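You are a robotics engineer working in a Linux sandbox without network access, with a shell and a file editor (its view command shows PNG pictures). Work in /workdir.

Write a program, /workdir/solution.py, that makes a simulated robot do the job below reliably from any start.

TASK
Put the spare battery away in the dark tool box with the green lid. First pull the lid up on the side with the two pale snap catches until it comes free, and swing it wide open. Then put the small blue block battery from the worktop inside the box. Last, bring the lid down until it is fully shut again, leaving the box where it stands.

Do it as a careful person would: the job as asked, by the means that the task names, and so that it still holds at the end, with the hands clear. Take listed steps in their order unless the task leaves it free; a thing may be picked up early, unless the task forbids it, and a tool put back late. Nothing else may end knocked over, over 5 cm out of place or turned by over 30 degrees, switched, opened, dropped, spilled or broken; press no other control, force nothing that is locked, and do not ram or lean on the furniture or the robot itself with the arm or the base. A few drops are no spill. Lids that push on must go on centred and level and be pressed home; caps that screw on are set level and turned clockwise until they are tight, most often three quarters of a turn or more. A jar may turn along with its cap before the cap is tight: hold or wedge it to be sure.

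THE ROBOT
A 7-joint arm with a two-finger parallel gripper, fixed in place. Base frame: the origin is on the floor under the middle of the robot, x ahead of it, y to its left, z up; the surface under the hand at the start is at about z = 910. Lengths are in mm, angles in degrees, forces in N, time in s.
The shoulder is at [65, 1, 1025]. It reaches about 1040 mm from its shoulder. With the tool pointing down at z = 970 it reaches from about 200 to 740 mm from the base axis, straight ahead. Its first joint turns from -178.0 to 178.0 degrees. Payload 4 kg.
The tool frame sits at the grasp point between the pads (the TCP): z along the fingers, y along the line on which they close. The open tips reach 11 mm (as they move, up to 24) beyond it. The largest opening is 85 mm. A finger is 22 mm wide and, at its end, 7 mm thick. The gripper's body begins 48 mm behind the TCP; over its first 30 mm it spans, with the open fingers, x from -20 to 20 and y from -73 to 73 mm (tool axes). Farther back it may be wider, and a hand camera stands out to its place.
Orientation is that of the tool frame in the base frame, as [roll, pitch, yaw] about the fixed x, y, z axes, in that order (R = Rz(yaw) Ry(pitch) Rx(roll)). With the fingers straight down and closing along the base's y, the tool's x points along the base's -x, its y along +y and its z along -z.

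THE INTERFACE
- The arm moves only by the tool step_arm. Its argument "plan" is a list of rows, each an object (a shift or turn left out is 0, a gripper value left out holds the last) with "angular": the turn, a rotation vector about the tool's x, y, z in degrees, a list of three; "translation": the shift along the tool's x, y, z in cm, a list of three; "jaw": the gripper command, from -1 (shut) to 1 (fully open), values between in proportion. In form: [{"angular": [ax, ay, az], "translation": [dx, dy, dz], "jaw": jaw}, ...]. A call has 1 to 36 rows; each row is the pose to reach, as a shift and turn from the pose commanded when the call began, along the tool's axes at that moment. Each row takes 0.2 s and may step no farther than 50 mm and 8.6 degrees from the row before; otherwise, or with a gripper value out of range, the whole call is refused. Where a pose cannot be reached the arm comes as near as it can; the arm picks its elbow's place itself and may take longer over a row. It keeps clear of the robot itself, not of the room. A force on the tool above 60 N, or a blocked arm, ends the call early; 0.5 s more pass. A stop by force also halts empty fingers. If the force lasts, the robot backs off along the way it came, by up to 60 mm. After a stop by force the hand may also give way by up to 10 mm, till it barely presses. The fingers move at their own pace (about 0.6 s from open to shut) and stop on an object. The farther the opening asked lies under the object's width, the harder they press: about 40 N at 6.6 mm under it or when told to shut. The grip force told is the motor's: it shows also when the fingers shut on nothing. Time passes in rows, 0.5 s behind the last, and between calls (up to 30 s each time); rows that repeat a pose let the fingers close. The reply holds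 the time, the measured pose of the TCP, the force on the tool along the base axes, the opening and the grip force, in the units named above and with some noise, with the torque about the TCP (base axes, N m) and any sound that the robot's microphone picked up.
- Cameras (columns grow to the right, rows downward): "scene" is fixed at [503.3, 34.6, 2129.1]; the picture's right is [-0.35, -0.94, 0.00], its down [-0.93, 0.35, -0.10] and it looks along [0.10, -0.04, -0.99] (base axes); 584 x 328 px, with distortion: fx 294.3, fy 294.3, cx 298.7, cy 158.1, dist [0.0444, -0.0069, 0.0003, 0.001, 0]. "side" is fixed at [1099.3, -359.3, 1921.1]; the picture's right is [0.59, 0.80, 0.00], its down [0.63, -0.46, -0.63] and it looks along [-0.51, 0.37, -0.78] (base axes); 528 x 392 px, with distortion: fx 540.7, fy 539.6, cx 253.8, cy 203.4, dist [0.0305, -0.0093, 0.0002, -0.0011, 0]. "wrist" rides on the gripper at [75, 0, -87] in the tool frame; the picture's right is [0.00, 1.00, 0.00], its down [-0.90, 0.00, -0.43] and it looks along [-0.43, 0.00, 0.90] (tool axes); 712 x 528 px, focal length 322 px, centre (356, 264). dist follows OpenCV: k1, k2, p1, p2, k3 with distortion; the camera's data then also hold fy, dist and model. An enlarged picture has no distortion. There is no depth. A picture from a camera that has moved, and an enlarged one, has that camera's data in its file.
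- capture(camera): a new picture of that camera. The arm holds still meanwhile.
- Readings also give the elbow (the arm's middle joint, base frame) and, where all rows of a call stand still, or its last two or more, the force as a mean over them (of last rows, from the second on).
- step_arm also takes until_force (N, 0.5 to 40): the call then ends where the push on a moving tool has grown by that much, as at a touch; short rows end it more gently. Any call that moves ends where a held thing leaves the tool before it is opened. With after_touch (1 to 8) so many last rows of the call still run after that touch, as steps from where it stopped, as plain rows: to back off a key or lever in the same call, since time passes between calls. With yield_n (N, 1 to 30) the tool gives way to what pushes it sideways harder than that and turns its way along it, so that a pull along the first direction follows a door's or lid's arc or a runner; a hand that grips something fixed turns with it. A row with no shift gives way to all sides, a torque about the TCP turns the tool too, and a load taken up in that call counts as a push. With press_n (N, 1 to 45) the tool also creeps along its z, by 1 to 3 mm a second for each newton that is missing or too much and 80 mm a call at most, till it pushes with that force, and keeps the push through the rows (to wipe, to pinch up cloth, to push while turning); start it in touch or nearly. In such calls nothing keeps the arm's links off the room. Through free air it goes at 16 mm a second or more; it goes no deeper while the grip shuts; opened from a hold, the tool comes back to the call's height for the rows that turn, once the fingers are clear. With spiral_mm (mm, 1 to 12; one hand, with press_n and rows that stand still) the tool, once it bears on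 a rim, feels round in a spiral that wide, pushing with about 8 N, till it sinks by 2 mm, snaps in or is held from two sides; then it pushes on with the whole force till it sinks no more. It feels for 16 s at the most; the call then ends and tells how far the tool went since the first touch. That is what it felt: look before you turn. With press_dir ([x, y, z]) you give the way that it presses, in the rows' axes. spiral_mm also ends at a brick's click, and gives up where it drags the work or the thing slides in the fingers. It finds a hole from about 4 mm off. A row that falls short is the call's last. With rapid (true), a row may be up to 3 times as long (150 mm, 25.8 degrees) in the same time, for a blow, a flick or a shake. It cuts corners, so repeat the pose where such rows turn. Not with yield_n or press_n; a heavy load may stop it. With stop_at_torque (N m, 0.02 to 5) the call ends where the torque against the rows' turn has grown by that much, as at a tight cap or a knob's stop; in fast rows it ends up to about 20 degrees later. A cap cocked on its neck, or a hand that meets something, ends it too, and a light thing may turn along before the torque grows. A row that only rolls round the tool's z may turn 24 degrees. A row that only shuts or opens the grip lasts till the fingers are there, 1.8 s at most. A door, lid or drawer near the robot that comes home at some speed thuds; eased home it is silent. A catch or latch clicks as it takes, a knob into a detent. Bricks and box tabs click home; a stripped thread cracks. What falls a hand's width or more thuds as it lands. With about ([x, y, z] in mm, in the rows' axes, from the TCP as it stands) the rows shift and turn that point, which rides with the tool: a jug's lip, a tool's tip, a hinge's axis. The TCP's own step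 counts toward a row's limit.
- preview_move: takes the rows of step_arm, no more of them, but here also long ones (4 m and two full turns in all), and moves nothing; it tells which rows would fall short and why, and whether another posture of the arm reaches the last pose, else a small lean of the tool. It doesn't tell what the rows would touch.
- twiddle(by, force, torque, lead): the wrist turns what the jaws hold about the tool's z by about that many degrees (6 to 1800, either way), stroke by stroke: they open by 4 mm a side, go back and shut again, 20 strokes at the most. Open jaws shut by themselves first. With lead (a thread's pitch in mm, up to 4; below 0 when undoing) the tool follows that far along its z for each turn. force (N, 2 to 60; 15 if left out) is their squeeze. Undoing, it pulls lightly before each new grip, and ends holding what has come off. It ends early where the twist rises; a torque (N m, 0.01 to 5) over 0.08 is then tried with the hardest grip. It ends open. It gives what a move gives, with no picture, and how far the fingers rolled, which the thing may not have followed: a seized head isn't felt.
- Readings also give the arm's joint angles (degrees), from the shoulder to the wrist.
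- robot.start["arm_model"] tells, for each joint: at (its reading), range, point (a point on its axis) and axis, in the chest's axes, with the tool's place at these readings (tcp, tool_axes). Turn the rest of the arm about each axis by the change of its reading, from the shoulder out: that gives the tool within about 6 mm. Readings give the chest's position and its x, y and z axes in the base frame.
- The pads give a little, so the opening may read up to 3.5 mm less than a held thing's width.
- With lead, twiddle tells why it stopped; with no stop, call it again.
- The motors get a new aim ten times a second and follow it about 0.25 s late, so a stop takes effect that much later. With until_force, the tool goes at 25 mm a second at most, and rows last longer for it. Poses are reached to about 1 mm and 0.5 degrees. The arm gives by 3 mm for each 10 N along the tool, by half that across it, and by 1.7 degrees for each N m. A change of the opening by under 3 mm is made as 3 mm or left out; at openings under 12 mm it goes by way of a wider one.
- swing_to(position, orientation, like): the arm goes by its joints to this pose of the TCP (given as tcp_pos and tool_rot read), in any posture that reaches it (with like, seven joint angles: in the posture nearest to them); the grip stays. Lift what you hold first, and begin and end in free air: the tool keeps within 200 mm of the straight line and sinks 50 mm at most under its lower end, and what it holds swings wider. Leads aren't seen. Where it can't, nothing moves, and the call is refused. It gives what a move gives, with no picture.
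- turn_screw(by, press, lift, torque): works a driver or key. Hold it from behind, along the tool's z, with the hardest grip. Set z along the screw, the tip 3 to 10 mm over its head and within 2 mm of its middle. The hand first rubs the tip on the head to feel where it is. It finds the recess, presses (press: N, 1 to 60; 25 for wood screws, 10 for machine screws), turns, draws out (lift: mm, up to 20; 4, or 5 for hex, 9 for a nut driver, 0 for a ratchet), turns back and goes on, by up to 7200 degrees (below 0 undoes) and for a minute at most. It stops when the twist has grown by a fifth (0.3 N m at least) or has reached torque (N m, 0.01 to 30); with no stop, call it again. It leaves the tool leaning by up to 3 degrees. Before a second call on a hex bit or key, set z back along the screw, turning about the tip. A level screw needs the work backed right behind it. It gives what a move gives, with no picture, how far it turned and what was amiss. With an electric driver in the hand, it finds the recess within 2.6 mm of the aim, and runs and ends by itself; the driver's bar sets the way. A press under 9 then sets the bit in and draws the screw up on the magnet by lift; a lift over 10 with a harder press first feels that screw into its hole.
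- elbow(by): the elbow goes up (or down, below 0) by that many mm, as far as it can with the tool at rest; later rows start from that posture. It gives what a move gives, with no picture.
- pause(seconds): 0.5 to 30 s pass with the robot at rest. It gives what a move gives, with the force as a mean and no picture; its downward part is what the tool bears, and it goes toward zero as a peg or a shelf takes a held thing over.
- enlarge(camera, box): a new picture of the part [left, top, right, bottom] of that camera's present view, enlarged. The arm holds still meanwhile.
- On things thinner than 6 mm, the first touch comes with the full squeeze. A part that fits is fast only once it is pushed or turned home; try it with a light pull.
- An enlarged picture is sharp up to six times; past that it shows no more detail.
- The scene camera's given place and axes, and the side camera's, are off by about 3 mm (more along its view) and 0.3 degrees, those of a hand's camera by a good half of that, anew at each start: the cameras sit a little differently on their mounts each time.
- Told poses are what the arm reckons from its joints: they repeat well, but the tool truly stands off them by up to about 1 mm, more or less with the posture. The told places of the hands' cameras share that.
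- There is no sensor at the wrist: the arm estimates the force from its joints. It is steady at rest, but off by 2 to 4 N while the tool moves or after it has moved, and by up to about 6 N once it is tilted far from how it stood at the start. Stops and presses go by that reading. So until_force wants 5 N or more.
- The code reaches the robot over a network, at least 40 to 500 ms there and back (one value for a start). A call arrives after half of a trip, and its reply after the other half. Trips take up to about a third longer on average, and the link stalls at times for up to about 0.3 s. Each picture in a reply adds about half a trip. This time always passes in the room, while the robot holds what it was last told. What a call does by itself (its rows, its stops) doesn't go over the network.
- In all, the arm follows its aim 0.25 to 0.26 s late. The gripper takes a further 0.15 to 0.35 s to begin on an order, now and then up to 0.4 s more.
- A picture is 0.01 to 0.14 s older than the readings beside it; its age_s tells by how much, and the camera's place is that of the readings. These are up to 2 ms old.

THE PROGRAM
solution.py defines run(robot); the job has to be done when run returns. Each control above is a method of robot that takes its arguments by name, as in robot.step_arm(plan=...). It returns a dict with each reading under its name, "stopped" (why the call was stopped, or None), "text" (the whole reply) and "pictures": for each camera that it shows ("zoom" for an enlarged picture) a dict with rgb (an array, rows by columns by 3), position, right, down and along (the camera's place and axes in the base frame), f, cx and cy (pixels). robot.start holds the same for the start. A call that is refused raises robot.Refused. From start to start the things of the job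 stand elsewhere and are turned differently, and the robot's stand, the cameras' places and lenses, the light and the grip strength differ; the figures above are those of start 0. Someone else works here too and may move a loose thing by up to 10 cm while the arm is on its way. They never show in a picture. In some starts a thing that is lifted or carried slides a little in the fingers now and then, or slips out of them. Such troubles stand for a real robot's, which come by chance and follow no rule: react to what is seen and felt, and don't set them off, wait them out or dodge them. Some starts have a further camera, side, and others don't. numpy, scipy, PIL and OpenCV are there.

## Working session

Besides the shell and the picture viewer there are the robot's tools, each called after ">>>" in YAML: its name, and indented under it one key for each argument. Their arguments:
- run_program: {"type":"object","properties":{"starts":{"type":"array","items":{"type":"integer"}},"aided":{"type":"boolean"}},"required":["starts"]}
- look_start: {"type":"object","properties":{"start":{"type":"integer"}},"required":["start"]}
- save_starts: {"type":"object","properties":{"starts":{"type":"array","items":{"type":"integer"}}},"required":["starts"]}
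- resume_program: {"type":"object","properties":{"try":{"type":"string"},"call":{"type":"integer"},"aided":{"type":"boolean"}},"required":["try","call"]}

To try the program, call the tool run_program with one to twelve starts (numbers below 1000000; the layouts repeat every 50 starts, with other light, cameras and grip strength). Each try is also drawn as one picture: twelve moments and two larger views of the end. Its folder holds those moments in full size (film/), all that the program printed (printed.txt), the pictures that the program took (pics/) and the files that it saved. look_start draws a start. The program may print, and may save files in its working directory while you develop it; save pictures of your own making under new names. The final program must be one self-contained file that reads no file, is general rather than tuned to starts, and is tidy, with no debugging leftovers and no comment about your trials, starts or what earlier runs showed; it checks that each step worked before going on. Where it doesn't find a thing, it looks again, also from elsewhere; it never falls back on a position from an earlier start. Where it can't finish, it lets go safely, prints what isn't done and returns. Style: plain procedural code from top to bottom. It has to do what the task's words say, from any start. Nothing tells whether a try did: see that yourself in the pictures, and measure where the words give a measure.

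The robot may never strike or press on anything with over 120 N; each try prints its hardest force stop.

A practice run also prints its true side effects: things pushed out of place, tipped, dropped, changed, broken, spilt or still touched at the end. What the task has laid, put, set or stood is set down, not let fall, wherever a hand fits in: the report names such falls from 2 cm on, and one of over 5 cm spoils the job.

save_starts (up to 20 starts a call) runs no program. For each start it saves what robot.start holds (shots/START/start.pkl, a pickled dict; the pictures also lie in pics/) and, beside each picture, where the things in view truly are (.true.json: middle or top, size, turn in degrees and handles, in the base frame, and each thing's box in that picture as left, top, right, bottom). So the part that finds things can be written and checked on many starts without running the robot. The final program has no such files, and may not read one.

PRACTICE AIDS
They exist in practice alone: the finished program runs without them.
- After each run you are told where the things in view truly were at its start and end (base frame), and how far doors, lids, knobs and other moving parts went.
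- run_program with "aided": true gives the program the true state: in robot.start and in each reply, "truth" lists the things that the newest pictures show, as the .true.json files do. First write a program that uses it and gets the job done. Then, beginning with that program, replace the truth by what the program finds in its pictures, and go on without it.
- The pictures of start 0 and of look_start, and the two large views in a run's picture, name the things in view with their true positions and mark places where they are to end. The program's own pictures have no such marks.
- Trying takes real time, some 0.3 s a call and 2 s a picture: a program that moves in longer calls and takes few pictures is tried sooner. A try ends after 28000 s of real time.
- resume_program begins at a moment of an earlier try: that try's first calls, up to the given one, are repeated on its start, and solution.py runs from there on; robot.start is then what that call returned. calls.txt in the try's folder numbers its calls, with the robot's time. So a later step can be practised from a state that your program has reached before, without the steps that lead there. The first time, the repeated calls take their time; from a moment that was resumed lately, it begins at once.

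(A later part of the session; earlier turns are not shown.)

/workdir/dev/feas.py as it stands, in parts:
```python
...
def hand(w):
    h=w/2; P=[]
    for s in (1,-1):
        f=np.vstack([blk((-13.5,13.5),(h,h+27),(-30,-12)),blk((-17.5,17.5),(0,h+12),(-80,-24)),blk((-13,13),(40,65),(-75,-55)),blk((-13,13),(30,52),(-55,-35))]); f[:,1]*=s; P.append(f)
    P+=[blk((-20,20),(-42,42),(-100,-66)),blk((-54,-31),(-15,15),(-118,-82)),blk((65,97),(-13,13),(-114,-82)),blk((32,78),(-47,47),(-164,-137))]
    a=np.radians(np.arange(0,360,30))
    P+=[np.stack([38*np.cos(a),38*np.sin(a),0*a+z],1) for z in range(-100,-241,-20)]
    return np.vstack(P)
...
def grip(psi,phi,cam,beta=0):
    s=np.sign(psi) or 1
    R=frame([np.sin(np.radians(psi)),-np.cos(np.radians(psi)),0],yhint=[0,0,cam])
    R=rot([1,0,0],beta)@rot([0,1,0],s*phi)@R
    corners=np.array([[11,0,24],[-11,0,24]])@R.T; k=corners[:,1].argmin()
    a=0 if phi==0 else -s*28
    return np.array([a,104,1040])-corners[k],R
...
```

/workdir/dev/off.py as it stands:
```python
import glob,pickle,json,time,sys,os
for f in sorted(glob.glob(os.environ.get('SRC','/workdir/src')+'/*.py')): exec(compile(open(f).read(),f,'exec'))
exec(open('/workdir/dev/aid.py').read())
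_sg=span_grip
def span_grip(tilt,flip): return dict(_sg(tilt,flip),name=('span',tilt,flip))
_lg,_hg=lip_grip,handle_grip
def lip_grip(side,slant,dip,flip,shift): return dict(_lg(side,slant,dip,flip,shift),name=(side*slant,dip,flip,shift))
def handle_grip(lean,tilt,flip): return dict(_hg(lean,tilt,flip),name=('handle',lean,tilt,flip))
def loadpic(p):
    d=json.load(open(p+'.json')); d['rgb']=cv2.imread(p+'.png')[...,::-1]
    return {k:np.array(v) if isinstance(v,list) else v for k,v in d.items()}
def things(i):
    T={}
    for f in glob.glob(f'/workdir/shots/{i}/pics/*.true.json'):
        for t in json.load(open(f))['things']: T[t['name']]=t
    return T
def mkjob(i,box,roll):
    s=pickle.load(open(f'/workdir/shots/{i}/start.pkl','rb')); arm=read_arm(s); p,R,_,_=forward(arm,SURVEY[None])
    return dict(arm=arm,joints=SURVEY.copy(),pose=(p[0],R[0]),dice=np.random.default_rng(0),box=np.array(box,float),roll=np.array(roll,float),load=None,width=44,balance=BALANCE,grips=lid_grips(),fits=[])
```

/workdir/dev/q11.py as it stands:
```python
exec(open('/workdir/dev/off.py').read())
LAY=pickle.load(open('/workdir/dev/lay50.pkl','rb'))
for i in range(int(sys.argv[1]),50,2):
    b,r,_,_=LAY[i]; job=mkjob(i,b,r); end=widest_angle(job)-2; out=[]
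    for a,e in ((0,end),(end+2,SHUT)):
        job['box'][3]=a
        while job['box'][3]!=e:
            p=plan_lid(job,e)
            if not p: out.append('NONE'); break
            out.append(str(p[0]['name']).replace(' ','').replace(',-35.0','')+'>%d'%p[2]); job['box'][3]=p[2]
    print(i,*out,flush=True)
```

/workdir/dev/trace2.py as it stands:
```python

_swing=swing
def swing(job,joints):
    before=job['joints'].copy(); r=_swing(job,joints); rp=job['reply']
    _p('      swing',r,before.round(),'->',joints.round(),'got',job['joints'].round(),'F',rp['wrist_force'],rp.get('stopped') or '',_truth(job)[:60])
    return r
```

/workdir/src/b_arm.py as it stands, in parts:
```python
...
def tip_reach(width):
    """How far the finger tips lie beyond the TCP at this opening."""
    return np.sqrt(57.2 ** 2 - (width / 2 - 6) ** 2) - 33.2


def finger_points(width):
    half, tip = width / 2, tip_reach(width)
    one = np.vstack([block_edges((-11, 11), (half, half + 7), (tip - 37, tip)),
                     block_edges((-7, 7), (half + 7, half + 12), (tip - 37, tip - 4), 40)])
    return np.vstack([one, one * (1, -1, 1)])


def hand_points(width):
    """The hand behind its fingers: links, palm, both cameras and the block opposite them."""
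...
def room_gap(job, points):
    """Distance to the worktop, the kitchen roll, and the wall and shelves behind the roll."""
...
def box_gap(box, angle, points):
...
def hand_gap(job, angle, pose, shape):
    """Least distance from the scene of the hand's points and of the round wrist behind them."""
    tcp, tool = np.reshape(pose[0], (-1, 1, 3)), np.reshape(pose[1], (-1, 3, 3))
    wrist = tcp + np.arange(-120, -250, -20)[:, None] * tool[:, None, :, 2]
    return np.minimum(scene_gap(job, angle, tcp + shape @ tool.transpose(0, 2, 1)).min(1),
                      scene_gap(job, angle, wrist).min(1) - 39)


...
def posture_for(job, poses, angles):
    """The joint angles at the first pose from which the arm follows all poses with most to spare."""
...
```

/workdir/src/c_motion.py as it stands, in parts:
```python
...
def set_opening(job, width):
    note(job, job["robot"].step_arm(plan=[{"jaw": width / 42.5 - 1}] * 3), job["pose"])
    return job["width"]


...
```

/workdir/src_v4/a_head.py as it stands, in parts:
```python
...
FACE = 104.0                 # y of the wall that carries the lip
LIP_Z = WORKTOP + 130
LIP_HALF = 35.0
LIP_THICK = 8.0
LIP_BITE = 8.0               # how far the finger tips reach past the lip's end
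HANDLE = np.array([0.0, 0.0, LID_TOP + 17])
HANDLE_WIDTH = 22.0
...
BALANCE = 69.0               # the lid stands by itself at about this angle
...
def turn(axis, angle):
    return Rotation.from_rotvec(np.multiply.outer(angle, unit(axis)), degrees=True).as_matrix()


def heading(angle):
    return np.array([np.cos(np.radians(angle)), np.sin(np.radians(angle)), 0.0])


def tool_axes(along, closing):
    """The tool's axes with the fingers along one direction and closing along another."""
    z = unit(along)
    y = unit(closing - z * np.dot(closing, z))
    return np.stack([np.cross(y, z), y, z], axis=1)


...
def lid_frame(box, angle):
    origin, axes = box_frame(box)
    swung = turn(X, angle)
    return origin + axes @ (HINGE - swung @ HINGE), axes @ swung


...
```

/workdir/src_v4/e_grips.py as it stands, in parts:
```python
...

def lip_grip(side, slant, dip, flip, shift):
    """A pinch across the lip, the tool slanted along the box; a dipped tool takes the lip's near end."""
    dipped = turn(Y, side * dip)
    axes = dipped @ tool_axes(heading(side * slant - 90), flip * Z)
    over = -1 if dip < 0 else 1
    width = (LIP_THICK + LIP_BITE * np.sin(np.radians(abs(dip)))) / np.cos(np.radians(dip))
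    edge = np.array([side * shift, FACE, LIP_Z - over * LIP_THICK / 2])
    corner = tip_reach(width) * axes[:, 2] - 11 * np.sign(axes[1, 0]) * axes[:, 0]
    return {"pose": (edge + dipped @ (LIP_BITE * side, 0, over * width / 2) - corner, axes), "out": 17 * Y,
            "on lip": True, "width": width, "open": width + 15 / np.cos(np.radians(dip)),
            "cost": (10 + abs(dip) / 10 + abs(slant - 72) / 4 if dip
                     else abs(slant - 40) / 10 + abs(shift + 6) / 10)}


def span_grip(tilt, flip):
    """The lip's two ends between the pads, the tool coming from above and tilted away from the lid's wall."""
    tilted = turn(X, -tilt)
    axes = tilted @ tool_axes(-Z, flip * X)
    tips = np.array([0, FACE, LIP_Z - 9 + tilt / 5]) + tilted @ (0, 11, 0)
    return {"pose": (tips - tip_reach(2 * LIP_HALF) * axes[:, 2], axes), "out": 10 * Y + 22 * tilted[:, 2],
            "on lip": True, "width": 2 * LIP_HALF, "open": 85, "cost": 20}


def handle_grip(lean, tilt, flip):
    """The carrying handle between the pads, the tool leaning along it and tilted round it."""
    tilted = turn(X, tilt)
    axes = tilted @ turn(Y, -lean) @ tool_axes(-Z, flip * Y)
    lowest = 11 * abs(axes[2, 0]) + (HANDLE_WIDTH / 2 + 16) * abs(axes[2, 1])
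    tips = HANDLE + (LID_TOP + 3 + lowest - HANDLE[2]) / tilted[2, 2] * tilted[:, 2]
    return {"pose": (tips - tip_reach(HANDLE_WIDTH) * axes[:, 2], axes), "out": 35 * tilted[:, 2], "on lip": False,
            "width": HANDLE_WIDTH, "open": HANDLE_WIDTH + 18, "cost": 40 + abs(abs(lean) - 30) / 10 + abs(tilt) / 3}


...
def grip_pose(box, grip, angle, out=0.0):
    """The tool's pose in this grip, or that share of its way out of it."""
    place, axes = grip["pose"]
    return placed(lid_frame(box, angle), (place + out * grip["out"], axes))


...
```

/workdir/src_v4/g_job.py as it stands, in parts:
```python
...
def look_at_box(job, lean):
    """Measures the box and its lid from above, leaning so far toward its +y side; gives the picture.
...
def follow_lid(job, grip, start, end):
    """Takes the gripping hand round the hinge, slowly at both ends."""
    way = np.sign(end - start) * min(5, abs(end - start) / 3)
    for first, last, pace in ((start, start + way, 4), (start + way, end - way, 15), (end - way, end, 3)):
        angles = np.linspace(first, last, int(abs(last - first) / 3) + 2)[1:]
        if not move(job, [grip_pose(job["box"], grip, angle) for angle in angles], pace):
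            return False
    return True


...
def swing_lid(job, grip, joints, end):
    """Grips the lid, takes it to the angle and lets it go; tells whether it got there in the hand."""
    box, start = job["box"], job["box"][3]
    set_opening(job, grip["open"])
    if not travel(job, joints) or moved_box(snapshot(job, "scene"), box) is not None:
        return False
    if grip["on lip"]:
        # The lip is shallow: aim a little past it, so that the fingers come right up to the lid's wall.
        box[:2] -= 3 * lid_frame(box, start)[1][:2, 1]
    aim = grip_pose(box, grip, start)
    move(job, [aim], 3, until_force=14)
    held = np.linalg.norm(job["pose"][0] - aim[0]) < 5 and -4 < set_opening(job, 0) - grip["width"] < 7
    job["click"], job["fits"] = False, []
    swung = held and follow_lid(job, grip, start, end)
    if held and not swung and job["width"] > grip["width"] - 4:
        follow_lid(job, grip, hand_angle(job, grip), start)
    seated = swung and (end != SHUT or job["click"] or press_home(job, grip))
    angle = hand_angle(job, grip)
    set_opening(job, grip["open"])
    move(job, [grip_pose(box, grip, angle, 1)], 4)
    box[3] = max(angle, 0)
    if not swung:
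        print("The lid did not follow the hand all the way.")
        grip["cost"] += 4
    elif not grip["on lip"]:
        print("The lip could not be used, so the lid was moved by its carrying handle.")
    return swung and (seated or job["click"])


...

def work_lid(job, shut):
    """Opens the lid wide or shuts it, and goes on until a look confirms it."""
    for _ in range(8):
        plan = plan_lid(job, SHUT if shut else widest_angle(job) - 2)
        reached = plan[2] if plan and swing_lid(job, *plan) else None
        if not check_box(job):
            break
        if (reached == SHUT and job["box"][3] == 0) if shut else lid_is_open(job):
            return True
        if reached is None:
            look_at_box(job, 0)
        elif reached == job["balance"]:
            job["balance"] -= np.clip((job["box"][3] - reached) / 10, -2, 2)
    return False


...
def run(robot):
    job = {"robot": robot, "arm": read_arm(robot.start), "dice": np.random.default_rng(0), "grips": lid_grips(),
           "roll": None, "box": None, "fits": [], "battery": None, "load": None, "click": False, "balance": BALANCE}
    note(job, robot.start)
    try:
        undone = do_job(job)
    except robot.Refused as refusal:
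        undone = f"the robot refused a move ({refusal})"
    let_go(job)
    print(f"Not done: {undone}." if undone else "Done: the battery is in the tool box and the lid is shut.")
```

>>> resume_program:
  try: "044_start95"
  call: 50
  aided: true

```text
start 95: the program ran to its end; ended at 513 s after 204 calls; force stops 0; side effects: none; picture: runs/056_start95/film.png
truly, at the start (base frame, mm): tool box lid middle [606.0, -242.0, 1077.0], turned to -0.0 degrees (shut 0.0, open 105.0); new battery middle [566.0, -41.0, 918.0], turned -25.0 degrees; tool box middle [606.0, -241.0, 971.0], turned 17.0 degrees; roasting trivet middle [745.0, 150.0, 922.0], turned -90.0 degrees; wire trivet middle [720.0, 400.0, 921.0], turned -90.0 degrees
truly, at the end (base frame, mm): tool box lid middle [609.0, -236.0, 1077.0], turned to -0.0 degrees (shut 0.0, open 105.0); new battery middle [566.0, -41.0, 918.0], turned -25.0 degrees; tool box middle [609.0, -235.0, 971.0], turned 18.0 degrees; kitchen roll middle [730.0, -510.0, 1042.0], turned -90.0 degrees; kitchen roll holder middle [730.0, -510.0, 1075.0], turned -90.0 degrees
truly, parts that move: tool box lid turns from 0 (shut) to 105 (open) degrees: -0 at the start, -0 to 104.2 on the way, -0 at the end
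dip 42 bite 10 4 err (0, 3) | exp 19.8 w 24.0 f 0 | up True lid 104 w 24.4 f 1 | down True w 24.4 click True | lid -0.0 moved [0. 0. 0.]
dip 42 bite 10 4 err (0, 5) | exp 19.8 w 23.6 f 0 | up True lid 103 w 24.0 f 1 | down True w 24.0 click True | lid -0.0 moved [1. 0. 0.]
dip 42 bite 10 4 err (0, 7) | exp 19.8 w 24.0 f 0 | up True lid -0 w 24.0 f 0 | down True w 24.0 click False press True False | lid -0.0 moved [-1.  0.  0.]
dip 42 bite 10 4 err (0, 9) | exp 19.8 w 24.0 f 0 | up True lid -0 w 24.0 f 0 | down True w 24.0 click False press True False | lid -0.0 moved [0. 0. 0.]
dip 42 bite 10 4 err (4, 2) | exp 19.8 w 24.0 f 0 | up True lid 104 w 24.0 f 0 | down True w 24.0 click True | lid -0.0 moved [ 0.   1.  -0.1]
dip 42 bite 10 4 err (7, 2) | exp 19.8 w 24.4 f 0 | up True lid -0 w 24.0 f 0 | down True w 24.4 click False press True False | lid -0.0 moved [ 0.   1.  -0.3]
dip 42 bite 10 4 err (-4, 2) | exp 19.8 w 23.2 f 0 | up True lid 104 w 23.6 f 0 | down True w 24.8 click True | lid -0.0 moved [1.  0.  0.5]
dip 42 bite 10 4 err (-7, 2) | exp 19.8 w 24.0 f 1 | up True lid 104 w 24.4 f 2 | down True w 24.0 click True | lid -0.0 moved [1.  0.  0.1]
dip 50 bite 10 4 err (4, 5) | exp 24.4 w 28.8 f 0 | up True lid -0 w 28.8 f 0 | down True w 29.2 click False press True False | lid -0.0 moved [0. 0. 0.]
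dip 35 bite 10 4 err (4, 5) | exp 16.8 w 20.8 f 0 | up True lid -0 w 20.8 f 0 | down True w 22.4 click True | lid -0.0 moved [2.  1.  0.3]
dip 35 bite 10 4 err (-4, 5) | exp 16.8 w 20.4 f 0 | up True lid 103 w 20.8 f 1 | down True w 20.8 click True | lid -0.0 moved [-1.   0.  -0.3]
dip 28 bite 10 4 err (0, 3) | exp 14.4 w 18.0 f 0 | up True lid 103 w 18.0 f 0 | down True w 18.0 click True | lid -0.0 moved [1. 0. 0.]
dip 35 bite 10 4 err (0, -2) | exp 16.8 w 21.2 f 2 | up True lid 104 w 21.2 f 1 | down True w 21.2 click True | lid -0.0 moved [-1.  3.  0.]
```

```bash
cd /workdir && cat > dev/q12.py <<'E'
exec(open('/workdir/dev/off.py').read())
LAY=pickle.load(open('/workdir/dev/lay50.pkl','rb'))
def hook(side,slant,dip,flip,W=85,bite=13):
    dipped = turn(Y, side * dip)
    axes = dipped @ tool_axes(heading(side * slant - 90), flip * Z)
    edge = np.array([-side * LIP_HALF, FACE, LIP_Z - LIP_THICK / 2])
    corner = tip_reach(W) * axes[:, 2] - 11 * np.sign(axes[1, 0]) * axes[:, 0]
    return {"pose": (edge + dipped @ (bite * side, 0, W / 2) - corner, axes), "out": 17 * Y-14*Z,"open":W}
if __name__=='__main__':
  for i in map(int,sys.argv[1:]):
    b,r,_,_=LAY[i]; job=mkjob(i,b,r); print(i,b,r,'box gap/room gap/all/spare')
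    for flip in (1,-1):
      for dip in (10,15,20,25,30,35,42):
        row=[]
        for slant in (68,72,75,78,80):
            g=hook(-1,slant,dip,flip)
            ang=[0]+list(np.linspace(0,69,10))+[69]; poses=[grip_pose(b,g,a,k in (0,len(ang)-1)) for k,a in enumerate(ang)]
            sh=hand_points(g['open'])
            P=[p[0]+sh@p[1].T for p in poses]
            bg=min(box_gap(b,a,p).min() for p,a in zip(P,ang)); rg=min(room_gap(job,p).min() for p in P)
            gap=min(hand_gap(job,a,p,sh)[0] for p,a in zip(poses,ang))
            sp=posture_for(job,poses,ang)[1] if gap>-5 else -1
            row.append('%3d/%3d/%3d/%2d'%(bg,rg,gap,sp))
        print('%2d'%flip,'%2d'%dip,' | '.join(row))
E
(python3 dev/q12.py 18 22 > /tmp/a.txt & python3 dev/q12.py 47 > /tmp/b.txt; wait); cat /tmp/a.txt /tmp/b.txt
```

```text
18 [ 824.  -171.  -167.8   -0. ] [ 730. -460.] box gap/room gap/all/spare
 1 10 -16/-11/-35/-1 | -17/-12/-23/-1 | -18/-10/-18/-1 | -18/ -8/-18/-1 | -19/ -5/-19/-1
 1 15  -8/ -8/-38/-1 | -13/ -9/-25/-1 | -16/ -8/-16/-1 | -16/ -6/-16/-1 | -18/ -3/-18/-1
 1 20  -2/ -4/-41/-1 |  -3/ -6/-28/-1 |  -5/ -5/-18/-1 | -12/ -3/-12/-1 | -18/ -1/-18/-1
 1 25   4/  0/-45/-1 |   1/ -2/-30/-1 |  -4/ -1/-20/-1 |  -6/  0/-10/-1 |  -7/  1/ -7/-1
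 1 30  10/  3/-49/-1 |   7/  2/-34/-1 |   5/  2/-23/-1 |   3/  3/-12/-1 |   1/  4/ -5/-1
 1 35  11/  9/-42/-1 |   8/  7/-36/-1 |   5/  7/-26/-1 |   3/  8/-15/-1 |   1/  9/ -7/-1
 1 42  11/ 17/-37/-1 |   8/ 15/-27/-1 |   5/ 15/-18/-1 |   3/ 15/ -9/-1 |   1/ 16/ -3/ 0
-1 10   0/-58/-58/-1 |  -7/-61/-61/-1 |  -7/-53/-53/-1 |  -7/-44/-44/-1 |  -8/-38/-38/-1
-1 15   0/-57/-57/-1 |   0/-61/-61/-1 |   0/-54/-54/-1 |   0/-45/-45/-1 |  -4/-39/-39/-1
-1 20   6/-55/-55/-1 |   6/-61/-61/-1 |   4/-54/-54/-1 |   0/-46/-46/-1 |  -4/-41/-41/-1
-1 25  11/-52/-52/-1 |   8/-61/-61/-1 |   4/-53/-53/-1 |   0/-46/-46/-1 |  -2/-40/-40/-1
-1 30  11/-48/-49/-1 |   8/-57/-57/-1 |   5/-54/-54/-1 |   3/-45/-45/-1 |   1/-41/-41/-1
-1 35  11/-43/-43/-1 |   8/-52/-52/-1 |   5/-52/-52/-1 |   3/-46/-46/-1 |   1/-41/-41/-1
-1 42  11/-36/-37/-1 |   8/-43/-43/-1 |   5/-45/-45/-1 |   3/-43/-43/-1 |   1/-39/-39/-1
22 [ 725.  -208.  -163.4   -0. ] [ 730. -460.] box gap/room gap/all/spare
 1 10 -16/-37/-37/-1 | -17/-31/-31/-1 | -18/-26/-26/-1 | -18/-20/-20/-1 | -19/-16/-19/-1
 1 15  -8/-39/-39/-1 | -13/-33/-33/-1 | -16/-28/-28/-1 | -16/-23/-23/-1 | -18/-19/-19/-1
 1 20  -2/-42/-42/-1 |  -3/-34/-34/-1 |  -5/-29/-29/-1 | -12/-25/-25/-1 | -18/-21/-21/-1
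 1 25   4/-44/-44/-1 |   1/-37/-37/-1 |  -4/-31/-31/-1 |  -6/-25/-25/-1 |  -7/-23/-23/-1
 1 30  10/-48/-48/-1 |   7/-39/-39/-1 |   5/-34/-34/-1 |   3/-28/-28/-1 |   1/-24/-24/-1
 1 35  11/-48/-48/-1 |   8/-40/-40/-1 |   5/-36/-36/-1 |   3/-29/-29/-1 |   1/-26/-26/-1
 1 42  11/-51/-51/-1 |   8/-43/-43/-1 |   5/-37/-37/-1 |   3/-30/-30/-1 |   1/-27/-27/-1
-1 10   0/-63/-63/-1 |  -7/-57/-57/-1 |  -7/-56/-56/-1 |  -7/-52/-52/-1 |  -8/-48/-48/-1
-1 15   0/-61/-61/-1 |   0/-59/-59/-1 |   0/-58/-58/-1 |   0/-57/-57/-1 |  -4/-54/-54/-1
-1 20   6/-62/-62/-1 |   6/-59/-59/-1 |   4/-58/-58/-1 |   0/-61/-61/-1 |  -4/-60/-60/-1
-1 25  11/-62/-62/-1 |   8/-58/-58/-1 |   4/-58/-58/-1 |   0/-61/-61/-1 |  -2/-63/-63/-1
-1 30  11/-58/-58/-1 |   8/-61/-61/-1 |   5/-56/-56/-1 |   3/-61/-61/-1 |   1/-62/-62/-1
-1 35  11/-58/-58/-1 |   8/-61/-61/-1 |   5/-57/-57/-1 |   3/-59/-59/-1 |   1/-64/-64/-1
-1 42  11/-59/-59/-1 |   8/-58/-58/-1 |   5/-57/-57/-1 |   3/-58/-58/-1 |   1/-59/-59/-1
47 [ 771. -137. -148.   -0.] [ 784. -458.] box gap/room gap/all/spare
 1 10 -16/  3/-23/-1 | -17/  4/-17/-1 | -18/  6/-18/-1 | -18/  9/-18/-1 | -19/ 11/-19/-1
 1 15  -8/  6/-25/-1 | -13/  7/-13/-1 | -16/  8/-16/-1 | -16/ 11/-16/-1 | -18/ 13/-18/-1
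 1 20  -2/  9/-29/-1 |  -3/ 10/-14/-1 |  -5/ 11/ -5/-1 | -12/ 13/-12/-1 | -18/ 15/-18/-1
 1 25   4/ 13/-32/-1 |   1/ 13/-17/-1 |  -4/ 14/ -6/-1 |  -6/ 16/ -6/-1 |  -7/ 18/ -7/-1
 1 30  10/ 18/-37/-1 |   7/ 17/-21/-1 |   5/ 18/ -9/-1 |   3/ 20/  1/ 0 |   1/ 21/  1/ 0
 1 35  11/ 22/-34/-1 |   8/ 22/-21/-1 |   5/ 22/-10/-1 |   3/ 24/  0/ 0 |   1/ 25/  1/ 0
 1 42  11/ 30/-25/-1 |   8/ 29/-14/-1 |   5/ 30/ -4/ 0 |   3/ 31/  3/ 0 |   1/ 32/  1/ 0
-1 10   0/-51/-51/-1 |  -7/-45/-45/-1 |  -7/-38/-38/-1 |  -7/-30/-30/-1 |  -8/-24/-24/-1
-1 15   0/-50/-50/-1 |   0/-45/-45/-1 |   0/-38/-38/-1 |   0/-30/-30/-1 |  -4/-24/-24/-1
-1 20   6/-47/-47/-1 |   6/-45/-45/-1 |   4/-37/-37/-1 |   0/-30/-30/-1 |  -4/-24/-24/-1
-1 25  11/-45/-45/-1 |   8/-43/-43/-1 |   4/-37/-37/-1 |   0/-29/-29/-1 |  -2/-24/-24/-1
-1 30  11/-41/-41/-1 |   8/-41/-41/-1 |   5/-37/-37/-1 |   3/-30/-30/-1 |   1/-24/-24/-1
-1 35  11/-36/-36/-1 |   8/-38/-38/-1 |   5/-35/-35/-1 |   3/-29/-29/-1 |   1/-24/-24/-1
-1 42  11/-28/-28/-1 |   8/-31/-31/-1 |   5/-30/-30/-1 |   3/-26/-26/-1 |   1/-22/-22/-1
```

```bash
cd /workdir && cat > dev/q13.py <<'E'
exec(open('/workdir/dev/off.py').read())
LAY=pickle.load(open('/workdir/dev/lay50.pkl','rb'))
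def hook(side,slant,dip,roll,flip,W=85,bite=13):
    dipped = turn(Y, side * dip)
    up = turn(X, roll) @ Z
    axes = dipped @ tool_axes(heading(side * slant - 90), flip * up)
    n = flip*axes[:,1]
    edge = np.array([-side * LIP_HALF, FACE, LIP_Z - LIP_THICK / 2])
    tip = edge + dipped @ (bite * side, 0, 0)
    tip[2] += min(((edge + d*Y - tip) @ n) / n[2] for d in (3,9))
    corner = tip_reach(W) * axes[:, 2] - 11 * np.sign(axes[1, 0]) * axes[:, 0] - W/2*n
    return {"pose": (tip - corner, axes), "out": 17 * Y-14*Z,"open":W}
if __name__=='__main__':
  for i in map(int,sys.argv[1:]):
    b,r,_,_=LAY[i]; job=mkjob(i,b,r); res=[]
    for flip,W,roll,dip,slant in itertools.product((1,-1),(85,65,45),(0,10,20,30,40,50),(20,25,30,35,42,50),(76,80,83,86,89)):
        g=hook(-1,slant,dip,roll,flip,W)
        ang=[0]+list(np.linspace(0,69,8))+[69]; poses=[grip_pose(b,g,a,k in (0,len(ang)-1)) for k,a in enumerate(ang)]
        sh=np.vstack([hand_points(W),finger_points(W)[(finger_points(W)[:,1]*flip>0)]])
        gap=min(hand_gap(job,a,p,sh)[0] for p,a in zip(poses[1:3],ang[1:3]))
        if gap<-1: continue
        gap=min(hand_gap(job,a,p,sh)[0] for p,a in zip(poses,ang))
        if gap<-1: continue
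        sp=posture_for(job,poses,ang)[1]
        res.append((round(gap,1),round(sp),flip,W,roll,dip,slant))
    print(i,len(res)); 
    for x in sorted([x for x in res if x[1]>0],key=lambda x:-min(x[0],8)-min(x[1],10))[:14]: print('  gap %.1f spare %d flip %d W %d roll %d dip %d slant %d'%x)
    print('  unreachable best',sorted([x for x in res if x[1]==0])[::-1][:3],flush=True)
E
(python3 dev/q13.py 18 22 > /tmp/a.txt & python3 dev/q13.py 47 > /tmp/b.txt; wait); cat /tmp/a.txt /tmp/b.txt
```

```text
18 5
  gap 0.4 spare 7 flip 1 W 85 roll 10 dip 42 slant 83
  unreachable best [(np.float64(2.9), 0, 1, 85, 10, 42, 80), (np.float64(1.4), 0, 1, 85, 0, 50, 80), (np.float64(1.4), 0, 1, 65, 0, 50, 80)]
22 0
  unreachable best []
47 18
  unreachable best [(np.float64(4.8), 0, 1, 85, 0, 50, 76), (np.float64(4.8), 0, 1, 65, 0, 50, 76), (np.float64(4.6), 0, 1, 85, 10, 42, 76)]
```

```bash
cd /workdir && python3 - <<'E'
p='src/a_head.py'; s=open(p).read()
s=s.replace('''LIP_BITE = 8.0               # how far the finger tips reach past the lip's end
''','')
open(p,'w').write(s)
p='src/e_grips.py'; s=open(p).read()
a=s.index('def lip_grip('); b=s.index('def span_grip')
s=s[:a]+'''def lip_grip(side, slant, dip, flip, shift):
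    """A finger over and one under the lip, the tool slanted along the box; a dipped tool takes the lip's near end.

    Steeply dipped pads would squeeze the lip out, so they only cage it, with some play.
    """
    dipped = turn(Y, side * dip)
    axes = dipped @ tool_axes(heading(side * slant - 90), flip * Z)
    over, caged = -1 if dip < 0 else 1, abs(dip) > 15
    bite = 13 if caged else 8
    width = (LIP_THICK + bite * np.sin(np.radians(abs(dip)))) / np.cos(np.radians(dip))
    edge = np.array([side * shift, FACE, LIP_Z - over * LIP_THICK / 2])
    corner = tip_reach(width) * axes[:, 2] - 11 * np.sign(axes[1, 0]) * axes[:, 0]
    cost = 10 + abs(dip) / 10 + abs(slant - 72) / 4 if dip else abs(slant - 40) / 10 + abs(shift + 6) / 10
    return {"pose": (edge + dipped @ (bite * side, 0, over * width / 2) - corner, axes), "out": 17 * Y,
            "on lip": True, "width": width, "open": width + 15 / np.cos(np.radians(dip)),
            "shut": width + 4 if caged else 0, "cost": cost}


'''+s[b:]
s=s.replace('''"width": 2 * LIP_HALF, "open": 85, "cost": 20}''','''"width": 2 * LIP_HALF, "open": 85, "shut": 0, "cost": 20}''')
s=s.replace('''            "width": HANDLE_WIDTH, "open": HANDLE_WIDTH + 18, "cost": 40 + abs(abs(lean) - 30) / 10 + abs(tilt) / 3}''',
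'''            "width": HANDLE_WIDTH, "open": HANDLE_WIDTH + 18, "shut": 0,
            "cost": 40 + abs(abs(lean) - 30) / 10 + abs(tilt) / 3}''')
open(p,'w').write(s)

p='src/g_job.py'; s=open(p).read()
s=s.replace('''    """Takes the gripping hand round the hinge, slowly at both ends."""
    way = np.sign(end - start) * min(5, abs(end - start) / 3)
''','''    """Takes the hand round the hinge, slowly at both ends; one that only cages the lip stops at any resistance."""
    way = np.sign(end - start) * min(5, abs(end - start) / 3)
    stop = {"until_force": 25} if grip["shut"] else {}
''')
s=s.replace('''for angle in angles], pace):
            return False''','''for angle in angles], pace, **stop):
            return False''')
s=s.replace('''"""Grips the lid, takes it to the angle and lets it go; tells whether it got there in the hand."""''','''"""Grips the lid, takes it to the angle and lets it go; tells whether the hand felt nothing amiss."""''')
s=s.replace('''        box[:2] -= 3 * lid_frame(box, start)[1][:2, 1]''','''        box[:2] -= min(3 + job["misses"], 6) * lid_frame(box, start)[1][:2, 1]''')
s=s.replace('''    held = np.linalg.norm(job["pose"][0] - aim[0]) < 5 and -4 < set_opening(job, 0) - grip["width"] < 7
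''','''    held = np.linalg.norm(job["pose"][0] - aim[0]) < 6 and -4 < set_opening(job, grip["shut"]) - grip["width"] < 7
''')
s=s.replace('''    if not swung:
        print("The lid did not follow the hand all the way.")
        grip["cost"] += 4
    elif not grip["on lip"]:
''','''    if swung and not grip["on lip"]:
''')
s=s.replace('''def work_lid(job, shut):''','''def note_miss(job, grip):
    """Makes a grip that did not work, and less so its like, a poorer choice for the next attempt."""
    print("An attempt to move the lid did not work.")
    job["misses"] += 1
    for other in job["grips"]:
        other["cost"] += 4 * (other is grip) + 5 * (other["on lip"] == grip["on lip"])


def work_lid(job, shut):''')
s=s.replace('''        if reached is None:
            look_at_box(job, 0)
        elif''','''        if plan and abs(job["box"][3] - plan[2]) > 15:
            note_miss(job, plan[0])
        if reached is None:
            look_at_box(job, 0)
        elif''')
s=s.replace('''"roll": None, "box": None, "fits": [], "battery": None, "load": None, "click": False, "balance": BALANCE}''','''"roll": None, "box": None, "fits": [], "battery": None, "load": None, "click": False,
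           "balance": BALANCE, "misses": 0}''')
open(p,'w').write(s)
E
(python3 dev/q11.py 0 > /tmp/a.txt & python3 dev/q11.py 1 > /tmp/b.txt; wait); cat /tmp/a.txt /tmp/b.txt | sort -n > /tmp/new2.txt; diff /tmp/new.txt /tmp/new2.txt | grep '^[<>]' | sort -k2,2n -s; grep -E "handle|NONE|,(28|35|42|50|20|-30|-45)," /tmp/new2.txt
```

```text
< 2 (-72,35,1)>103 (-72,35,1)>0
> 2 (-72,42,1)>103 (-72,42,1)>0
< 4 (25,0,1,-6)>69 (-72,-15,-1)>103 (-72,-15,-1)>69 (25,0,-1,-6)>0
> 4 (25,0,-1,-6)>69 (-72,-15,-1)>103 (-72,-15,-1)>69 (25,0,1,-6)>0
< 10 (15,0,-1,-26)>69 (-64,0,-1,14)>103 (-72,-15,-1)>69 (25,0,-1,14)>0
> 10 (15,0,-1,-26)>69 (-64,0,-1,14)>103 (-72,-15,-1)>69 (25,0,1,14)>0
< 15 (-72,35,1)>103 (-72,35,1)>0
> 15 (-72,42,1)>103 (-72,42,1)>0
< 20 (-72,35,1)>103 (-72,35,1)>0
> 20 (-76,35,1)>103 (-76,35,1)>0
< 32 (25,0,1,14)>69 (-72,-15,-1)>103 (-72,-30,1)>69 (25,0,-1,14)>0
> 32 (25,0,1,14)>69 (-72,-15,-1)>103 (-72,-15,-1)>69 (25,0,-1,14)>0
< 38 (-72,35,1)>103 (-72,35,1)>0
> 38 (-72,42,1)>103 (-72,42,1)>0
< 40 ('span',4,1)>69 (60,0,1,14)>103 (60,0,1,-6)>69 ('handle',-40,0,1)>0
> 40 ('span',4,1)>69 (60,0,1,14)>103 (64,0,1,14)>69 ('handle',-40,0,1)>0
< 45 (-72,50,1)>103 (-72,50,1)>0
> 45 (-72,42,1)>103 (-72,50,1)>0
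2 (-72,42,1)>103 (-72,42,1)>0
15 (-72,42,1)>103 (-72,42,1)>0
18 ('handle',-40,0,1)>103 ('handle',-40,0,1)>0
20 (-76,35,1)>103 (-76,35,1)>0
22 ('handle',-40,0,1)>103 ('handle',-40,0,1)>0
29 (-72,42,1)>103 (-72,42,1)>0
34 ('handle',55,12,-1)>103 ('handle',55,12,-1)>0
38 (-72,42,1)>103 (-72,42,1)>0
40 ('span',4,1)>69 (60,0,1,14)>103 (64,0,1,14)>69 ('handle',-40,0,1)>0
43 (-76,35,1)>103 (-76,35,1)>0
45 (-72,42,1)>103 (-72,50,1)>0
47 ('handle',-40,0,1)>103 ('handle',-40,0,1)>0
```

```bash
cd /workdir && cat src/*.py dev/trace.py dev/trace2.py > solution.py && python3 -m py_compile solution.py && echo ok
```

```text
ok
```

>>> run_program:
  starts: [95,94,140,141,102,120,129,143,104,132]

```text
start 95: the program ran to its end; ended at 288 s after 137 calls; force stops 0; side effects: none; picture: runs/057_start95/film.png
truly, at the start (base frame, mm): tool box lid middle [606.0, -242.0, 1077.0], turned to -0.0 degrees (shut 0.0, open 105.0); new battery middle [566.0, -41.0, 918.0], turned -25.0 degrees; tool box middle [606.0, -241.0, 971.0], turned 17.0 degrees; roasting trivet middle [745.0, 150.0, 922.0], turned -90.0 degrees; wire trivet middle [720.0, 400.0, 921.0], turned -90.0 degrees
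truly, at the end (base frame, mm): tool box lid middle [607.0, -240.0, 1077.0], turned to -0.0 degrees (shut 0.0, open 105.0); new battery middle [628.0, -233.0, 922.0], turned 17.0 degrees; tool box middle [606.0, -239.0, 971.0], turned 17.0 degrees
truly, parts that move: tool box lid turns from 0 (shut) to 105 (open) degrees: -0 at the start, -0 to 105 on the way, -0 at the end; microwave door turns from 0 (shut) to 95 (open) degrees: 0 at the start, 0 to 0 on the way, 0 at the end; microwave time dial turns from 0 (shut) to 300 (open) degrees: 0 at the start, 0 to 0 on the way, 0 at the end; microwave stop button slides from 0 (shut) to 2 (open) mm: -0 at the start, -0 to -0 on the way, -0 at the end; microwave start button slides from 0 (shut) to 2 (open) mm: -0 at the start, -0 to -0 on the way, -0 at the end; cutlery drawer slides from 0 (shut) to 430 (open) mm: 0 at the start, 0 to 0 on the way, 0 at the end; pepper mill head turns from 0 (shut) to 360 (open) degrees: -0 at the start, -0 to -0 on the way, -0 at the end
Done: the battery is in the tool box and the lid is shut.

start 94: the program ran to its end; ended at 245 s after 135 calls; force stops 0; side effects: none; picture: runs/057_start94/film.png
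truly, at the start (base frame, mm): tool box lid middle [591.0, -76.0, 1077.0], turned to -0.0 degrees (shut 0.0, open 105.0); new battery middle [494.0, 181.0, 918.0], turned 71.0 degrees; tool box middle [591.0, -75.0, 971.0], turned 1.0 degrees
truly, at the end (base frame, mm): tool box lid middle [591.0, -75.0, 1077.0], turned to -0.0 degrees (shut 0.0, open 105.0); new battery middle [488.0, -87.0, 922.0], turned 31.0 degrees; tool box middle [591.0, -74.0, 971.0], turned 1.0 degrees
truly, parts that move: tool box lid turns from 0 (shut) to 105 (open) degrees: -0 at the start, -0 to 105 on the way, -0 at the end; microwave door turns from 0 (shut) to 95 (open) degrees: 0 at the start, 0 to 0 on the way, 0 at the end
Done: the battery is in the tool box and the lid is shut.

start 140: the program ran to its end; ended at 438 s after 188 calls; force stops 0; side effects: none; picture: runs/057_start140/film.png
truly, at the start (base frame, mm): tool box lid middle [514.0, -135.0, 1077.0], turned to -0.0 degrees (shut 0.0, open 105.0); new battery middle [420.0, 268.0, 918.0], turned -2.0 degrees; tool box middle [513.0, -135.0, 971.0], turned 78.0 degrees; roasting trivet middle [695.0, 200.0, 922.0], turned -90.0 degrees
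truly, at the end (base frame, mm): tool box lid middle [338.0, -96.0, 1127.0], turned to 105.0 degrees (shut 0.0, open 105.0); new battery middle [493.0, -125.0, 922.0], turned -72.0 degrees; tool box middle [509.0, -132.0, 971.0], turned 78.0 degrees
truly, parts that move: tool box lid turns from 0 (shut) to 105 (open) degrees: -0 at the start, -0 to 105 on the way, 105 at the end; front side wall socket switch turns from 0 (shut) to 16 (open) degrees: 16 at the start, 16 to 16 on the way, 16 at the end; back side wall socket switch turns from 0 (shut) to 16 (open) degrees: 16 at the start, 16 to 16 on the way, 16 at the end; cutlery drawer slides from 0 (shut) to 430 (open) mm: 0 at the start, 0 to 0 on the way, 0 at the end
Not done: the battery is in the box, but the lid is not shut.

start 141: the program ran to its end; ended at 354 s after 175 calls; force stops 0; side effects: none; picture: runs/057_start141/film.png
truly, at the start (base frame, mm): tool box lid middle [647.0, -84.0, 1077.0], turned to -0.0 degrees (shut 0.0, open 105.0); new battery middle [578.0, 177.0, 918.0], turned -168.0 degrees; tool box middle [647.0, -83.0, 971.0], turned -1.0 degrees
truly, at the end (base frame, mm): tool box lid middle [646.0, -84.0, 1077.0], turned to -0.0 degrees (shut 0.0, open 105.0); new battery middle [646.0, -82.0, 922.0], turned 178.0 degrees; tool box middle [646.0, -83.0, 971.0], turned -1.0 degrees
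truly, parts that move: tool box lid turns from 0 (shut) to 105 (open) degrees: -0 at the start, -0 to 105 on the way, -0 at the end; microwave door turns from 0 (shut) to 95 (open) degrees: 0 at the start, 0 to 0 on the way, 0 at the end; hob front right knob turns from 0 (shut) to 160 (open) degrees: 0 at the start, 0 to 0 on the way, 0 at the end
Done: the battery is in the tool box and the lid is shut.

start 102: the program ran to its end; ended at 295 s after 148 calls; force stops 0; side effects: none; picture: runs/057_start102/film.png
truly, at the start (base frame, mm): tool box lid middle [680.0, -107.0, 1077.0], turned to -0.0 degrees (shut 0.0, open 105.0); new battery middle [571.0, 108.0, 918.0], turned 63.0 degrees; tool box middle [680.0, -106.0, 971.0], turned 5.0 degrees; utensil drawer middle [565.0, -246.0, 800.0], slid to 0.0 (shut 0.0, open 430.0)
truly, at the end (base frame, mm): tool box lid middle [681.0, -105.0, 1077.0], turned to -0.0 degrees (shut 0.0, open 105.0); new battery middle [684.0, -120.0, 922.0], turned 155.0 degrees; tool box middle [680.0, -104.0, 971.0], turned 5.0 degrees
truly, parts that move: tool box lid turns from 0 (shut) to 105 (open) degrees: -0 at the start, -0 to 105 on the way, -0 at the end; utensil drawer slides from 0 (shut) to 430 (open) mm: 0 at the start, 0 to 0 on the way, 0 at the end; microwave door turns from 0 (shut) to 95 (open) degrees: 0 at the start, 0 to 0 on the way, 0 at the end; microwave stop button slides from 0 (shut) to 2 (open) mm: -0 at the start, -0 to -0 on the way, -0 at the end; microwave time dial turns from 0 (shut) to 300 (open) degrees: 0 at the start, 0 to 0 on the way, 0 at the end; microwave start button slides from 0 (shut) to 2 (open) mm: -0 at the start, -0 to -0 on the way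, -0 at the end; pepper mill head turns from 0 (shut) to 360 (open) degrees: -0 at the start, -0 to -0 on the way, -0 at the end
Done: the battery is in the tool box and the lid is shut.

start 120: the program ran to its end; ended at 329 s after 146 calls; force stops 0; side effects: none; picture: runs/057_start120/film.png
truly, at the start (base frame, mm): tool box lid middle [683.0, -123.0, 1077.0], turned to -0.0 degrees (shut 0.0, open 105.0); new battery middle [408.0, 166.0, 918.0], turned -18.0 degrees; tool box middle [682.0, -122.0, 971.0], turned 31.0 degrees
truly, at the end (base frame, mm): tool box lid middle [681.0, -121.0, 1077.0], turned to -0.0 degrees (shut 0.0, open 105.0); new battery middle [671.0, -138.0, 922.0], turned 1.0 degrees; tool box middle [681.0, -120.0, 971.0], turned 31.0 degrees
truly, parts that move: tool box lid turns from 0 (shut) to 105 (open) degrees: -0 at the start, -0 to 105 on the way, -0 at the end; microwave door turns from 0 (shut) to 95 (open) degrees: 0 at the start, 0 to 0 on the way, 0 at the end; microwave time dial turns from 0 (shut) to 300 (open) degrees: 0 at the start, 0 to 0 on the way, 0 at the end; microwave stop button slides from 0 (shut) to 2 (open) mm: -0 at the start, -0 to -0 on the way, -0 at the end; microwave start button slides from 0 (shut) to 2 (open) mm: -0 at the start, -0 to -0 on the way, -0 at the end; back side wall socket switch turns from 0 (shut) to 16 (open) degrees: 16 at the start, 16 to 16 on the way, 16 at the end; cutlery drawer slides from 0 (shut) to 430 (open) mm: 0 at the start, 0 to 0 on the way, 0 at the end; pepper mill head turns from 0 (shut) to 360 (open) degrees: -0 at the start, -0 to -0 on the way, -0 at the end
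The battery slipped out of the fingers.
Done: the battery is in the tool box and the lid is shut.

start 129: the program ran to its end; ended at 280 s after 138 calls; force stops 0; side effects: none; picture: runs/057_start129/film.png
truly, at the start (base frame, mm): tool box lid middle [599.0, -174.0, 1077.0], turned to -0.0 degrees (shut 0.0, open 105.0); new battery middle [475.0, 215.0, 918.0], turned 151.0 degrees; tool box middle [599.0, -173.0, 971.0], turned 23.0 degrees; roasting trivet middle [745.0, 200.0, 922.0], turned -90.0 degrees
truly, at the end (base frame, mm): tool box lid middle [599.0, -170.0, 1077.0], turned to -0.0 degrees (shut 0.0, open 105.0); new battery middle [597.0, -170.0, 922.0], turned 23.0 degrees; tool box middle [599.0, -169.0, 971.0], turned 23.0 degrees
truly, parts that move: tool box lid turns from 0 (shut) to 105 (open) degrees: -0 at the start, -0 to 105 on the way, -0 at the end; microwave door turns from 0 (shut) to 95 (open) degrees: 0 at the start, 0 to 0 on the way, 0 at the end; front side wall socket switch turns from 0 (shut) to 16 (open) degrees: 16 at the start, 16 to 16 on the way, 16 at the end; back side wall socket switch turns from 0 (shut) to 16 (open) degrees: 16 at the start, 16 to 16 on the way, 16 at the end; cutlery drawer slides from 0 (shut) to 430 (open) mm: 0 at the start, 0 to 0 on the way, 0 at the end
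The battery slipped out of the fingers.
The battery slipped out of the fingers.
Done: the battery is in the tool box and the lid is shut.

start 143: the program ran to its end; ended at 299 s after 142 calls; force stops 0; side effects: none; picture: runs/057_start143/film.png
truly, at the start (base frame, mm): tool box lid middle [693.0, -183.0, 1077.0], turned to -0.0 degrees (shut 0.0, open 105.0); new battery middle [455.0, 186.0, 918.0], turned 43.0 degrees; tool box middle [693.0, -182.0, 971.0], turned 25.0 degrees; roasting trivet middle [745.0, 150.0, 922.0], turned -90.0 degrees; utensil drawer middle [615.0, -346.0, 800.0], slid to 0.0 (shut 0.0, open 430.0)
truly, at the end (base frame, mm): tool box lid middle [692.0, -179.0, 1077.0], turned to -0.0 degrees (shut 0.0, open 105.0); new battery middle [627.0, -207.0, 922.0], turned 25.0 degrees; tool box middle [692.0, -179.0, 971.0], turned 25.0 degrees
truly, parts that move: tool box lid turns from 0 (shut) to 105 (open) degrees: -0 at the start, -0 to 105 on the way, -0 at the end; utensil drawer slides from 0 (shut) to 430 (open) mm: 0 at the start, 0 to 0 on the way, 0 at the end; cutlery drawer slides from 0 (shut) to 430 (open) mm: 0 at the start, 0 to 0 on the way, 0 at the end; microwave door turns from 0 (shut) to 95 (open) degrees: 0 at the start, 0 to 0 on the way, 0 at the end; microwave stop button slides from 0 (shut) to 2 (open) mm: -0 at the start, -0 to -0 on the way, -0 at the end; microwave time dial turns from 0 (shut) to 300 (open) degrees: 0 at the start, 0 to 0 on the way, 0 at the end; microwave start button slides from 0 (shut) to 2 (open) mm: -0 at the start, -0 to -0 on the way, -0 at the end; plate drawer slides from 0 (shut) to 430 (open) mm: 0 at the start, 0 to 0 on the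 way, 0 at the end
Done: the battery is in the tool box and the lid is shut.

start 104: the program ran to its end; ended at 324 s after 166 calls; force stops 0; side effects: none; picture: runs/057_start104/film.png
truly, at the start (base frame, mm): tool box lid middle [499.0, -240.0, 1077.0], turned to -0.0 degrees (shut 0.0, open 105.0); new battery middle [431.0, 21.0, 918.0], turned 143.0 degrees; tool box middle [500.0, -240.0, 971.0], turned -100.0 degrees
truly, at the end (base frame, mm): tool box lid middle [500.0, -240.0, 1077.0], turned to -0.0 degrees (shut 0.0, open 105.0); new battery middle [516.0, -240.0, 922.0], turned 110.0 degrees; tool box middle [501.0, -240.0, 971.0], turned -100.0 degrees
truly, parts that move: tool box lid turns from 0 (shut) to 105 (open) degrees: -0 at the start, -0 to 105 on the way, -0 at the end; cutlery drawer slides from 0 (shut) to 430 (open) mm: 0 at the start, 0 to 0 on the way, 0 at the end; utensil drawer slides from 0 (shut) to 430 (open) mm: 0 at the start, 0 to 0 on the way, 0 at the end; front side wall socket switch turns from 0 (shut) to 16 (open) degrees: 16 at the start, 16 to 16 on the way, 16 at the end; back side wall socket switch turns from 0 (shut) to 16 (open) degrees: 16 at the start, 16 to 16 on the way, 16 at the end; microwave time dial turns from 0 (shut) to 300 (open) degrees: 0 at the start, 0 to 0 on the way, 0 at the end; microwave stop button slides from 0 (shut) to 2 (open) mm: -0 at the start, -0 to -0 on the way, -0 at the end; microwave start button slides from 0 (shut) to 2 (open) mm: -0 at the start, -0 to -0 on the way, -0 at the end
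Done: the battery is in the tool box and the lid is shut.

start 132: the program ran to its end; ended at 332 s after 163 calls; force stops 0; side effects: none; picture: runs/057_start132/film.png
truly, at the start (base frame, mm): tool box lid middle [573.0, -78.0, 1077.0], turned to -0.0 degrees (shut 0.0, open 105.0); new battery middle [436.0, 258.0, 918.0], turned -61.0 degrees; tool box middle [574.0, -78.0, 971.0], turned -78.0 degrees
truly, at the end (base frame, mm): tool box lid middle [575.0, -78.0, 1077.0], turned to -0.0 degrees (shut 0.0, open 105.0); new battery middle [587.0, -64.0, 922.0], turned -108.0 degrees; tool box middle [576.0, -78.0, 971.0], turned -78.0 degrees
truly, parts that move: tool box lid turns from 0 (shut) to 105 (open) degrees: -0 at the start, -0 to 105 on the way, -0 at the end; cutlery drawer slides from 0 (shut) to 430 (open) mm: 0 at the start, 0 to 0 on the way, 0 at the end; utensil drawer slides from 0 (shut) to 430 (open) mm: 0 at the start, 0 to 0 on the way, 0 at the end; microwave door turns from 0 (shut) to 95 (open) degrees: 0 at the start, 0 to 0 on the way, 0 at the end; microwave time dial turns from 0 (shut) to 300 (open) degrees: 0 at the start, 0 to 0 on the way, 0 at the end; microwave stop button slides from 0 (shut) to 2 (open) mm: -0 at the start, -0 to -0 on the way, -0 at the end; plate drawer slides from 0 (shut) to 430 (open) mm: 0 at the start, 0 to 0 on the way, 0 at the end; tea towel drawer slides from 0 (shut) to 430 (open) mm: 0 at the start, 0 to 0 on the way, 0 at the end
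Done: the battery is in the tool box and the lid is shut.
```

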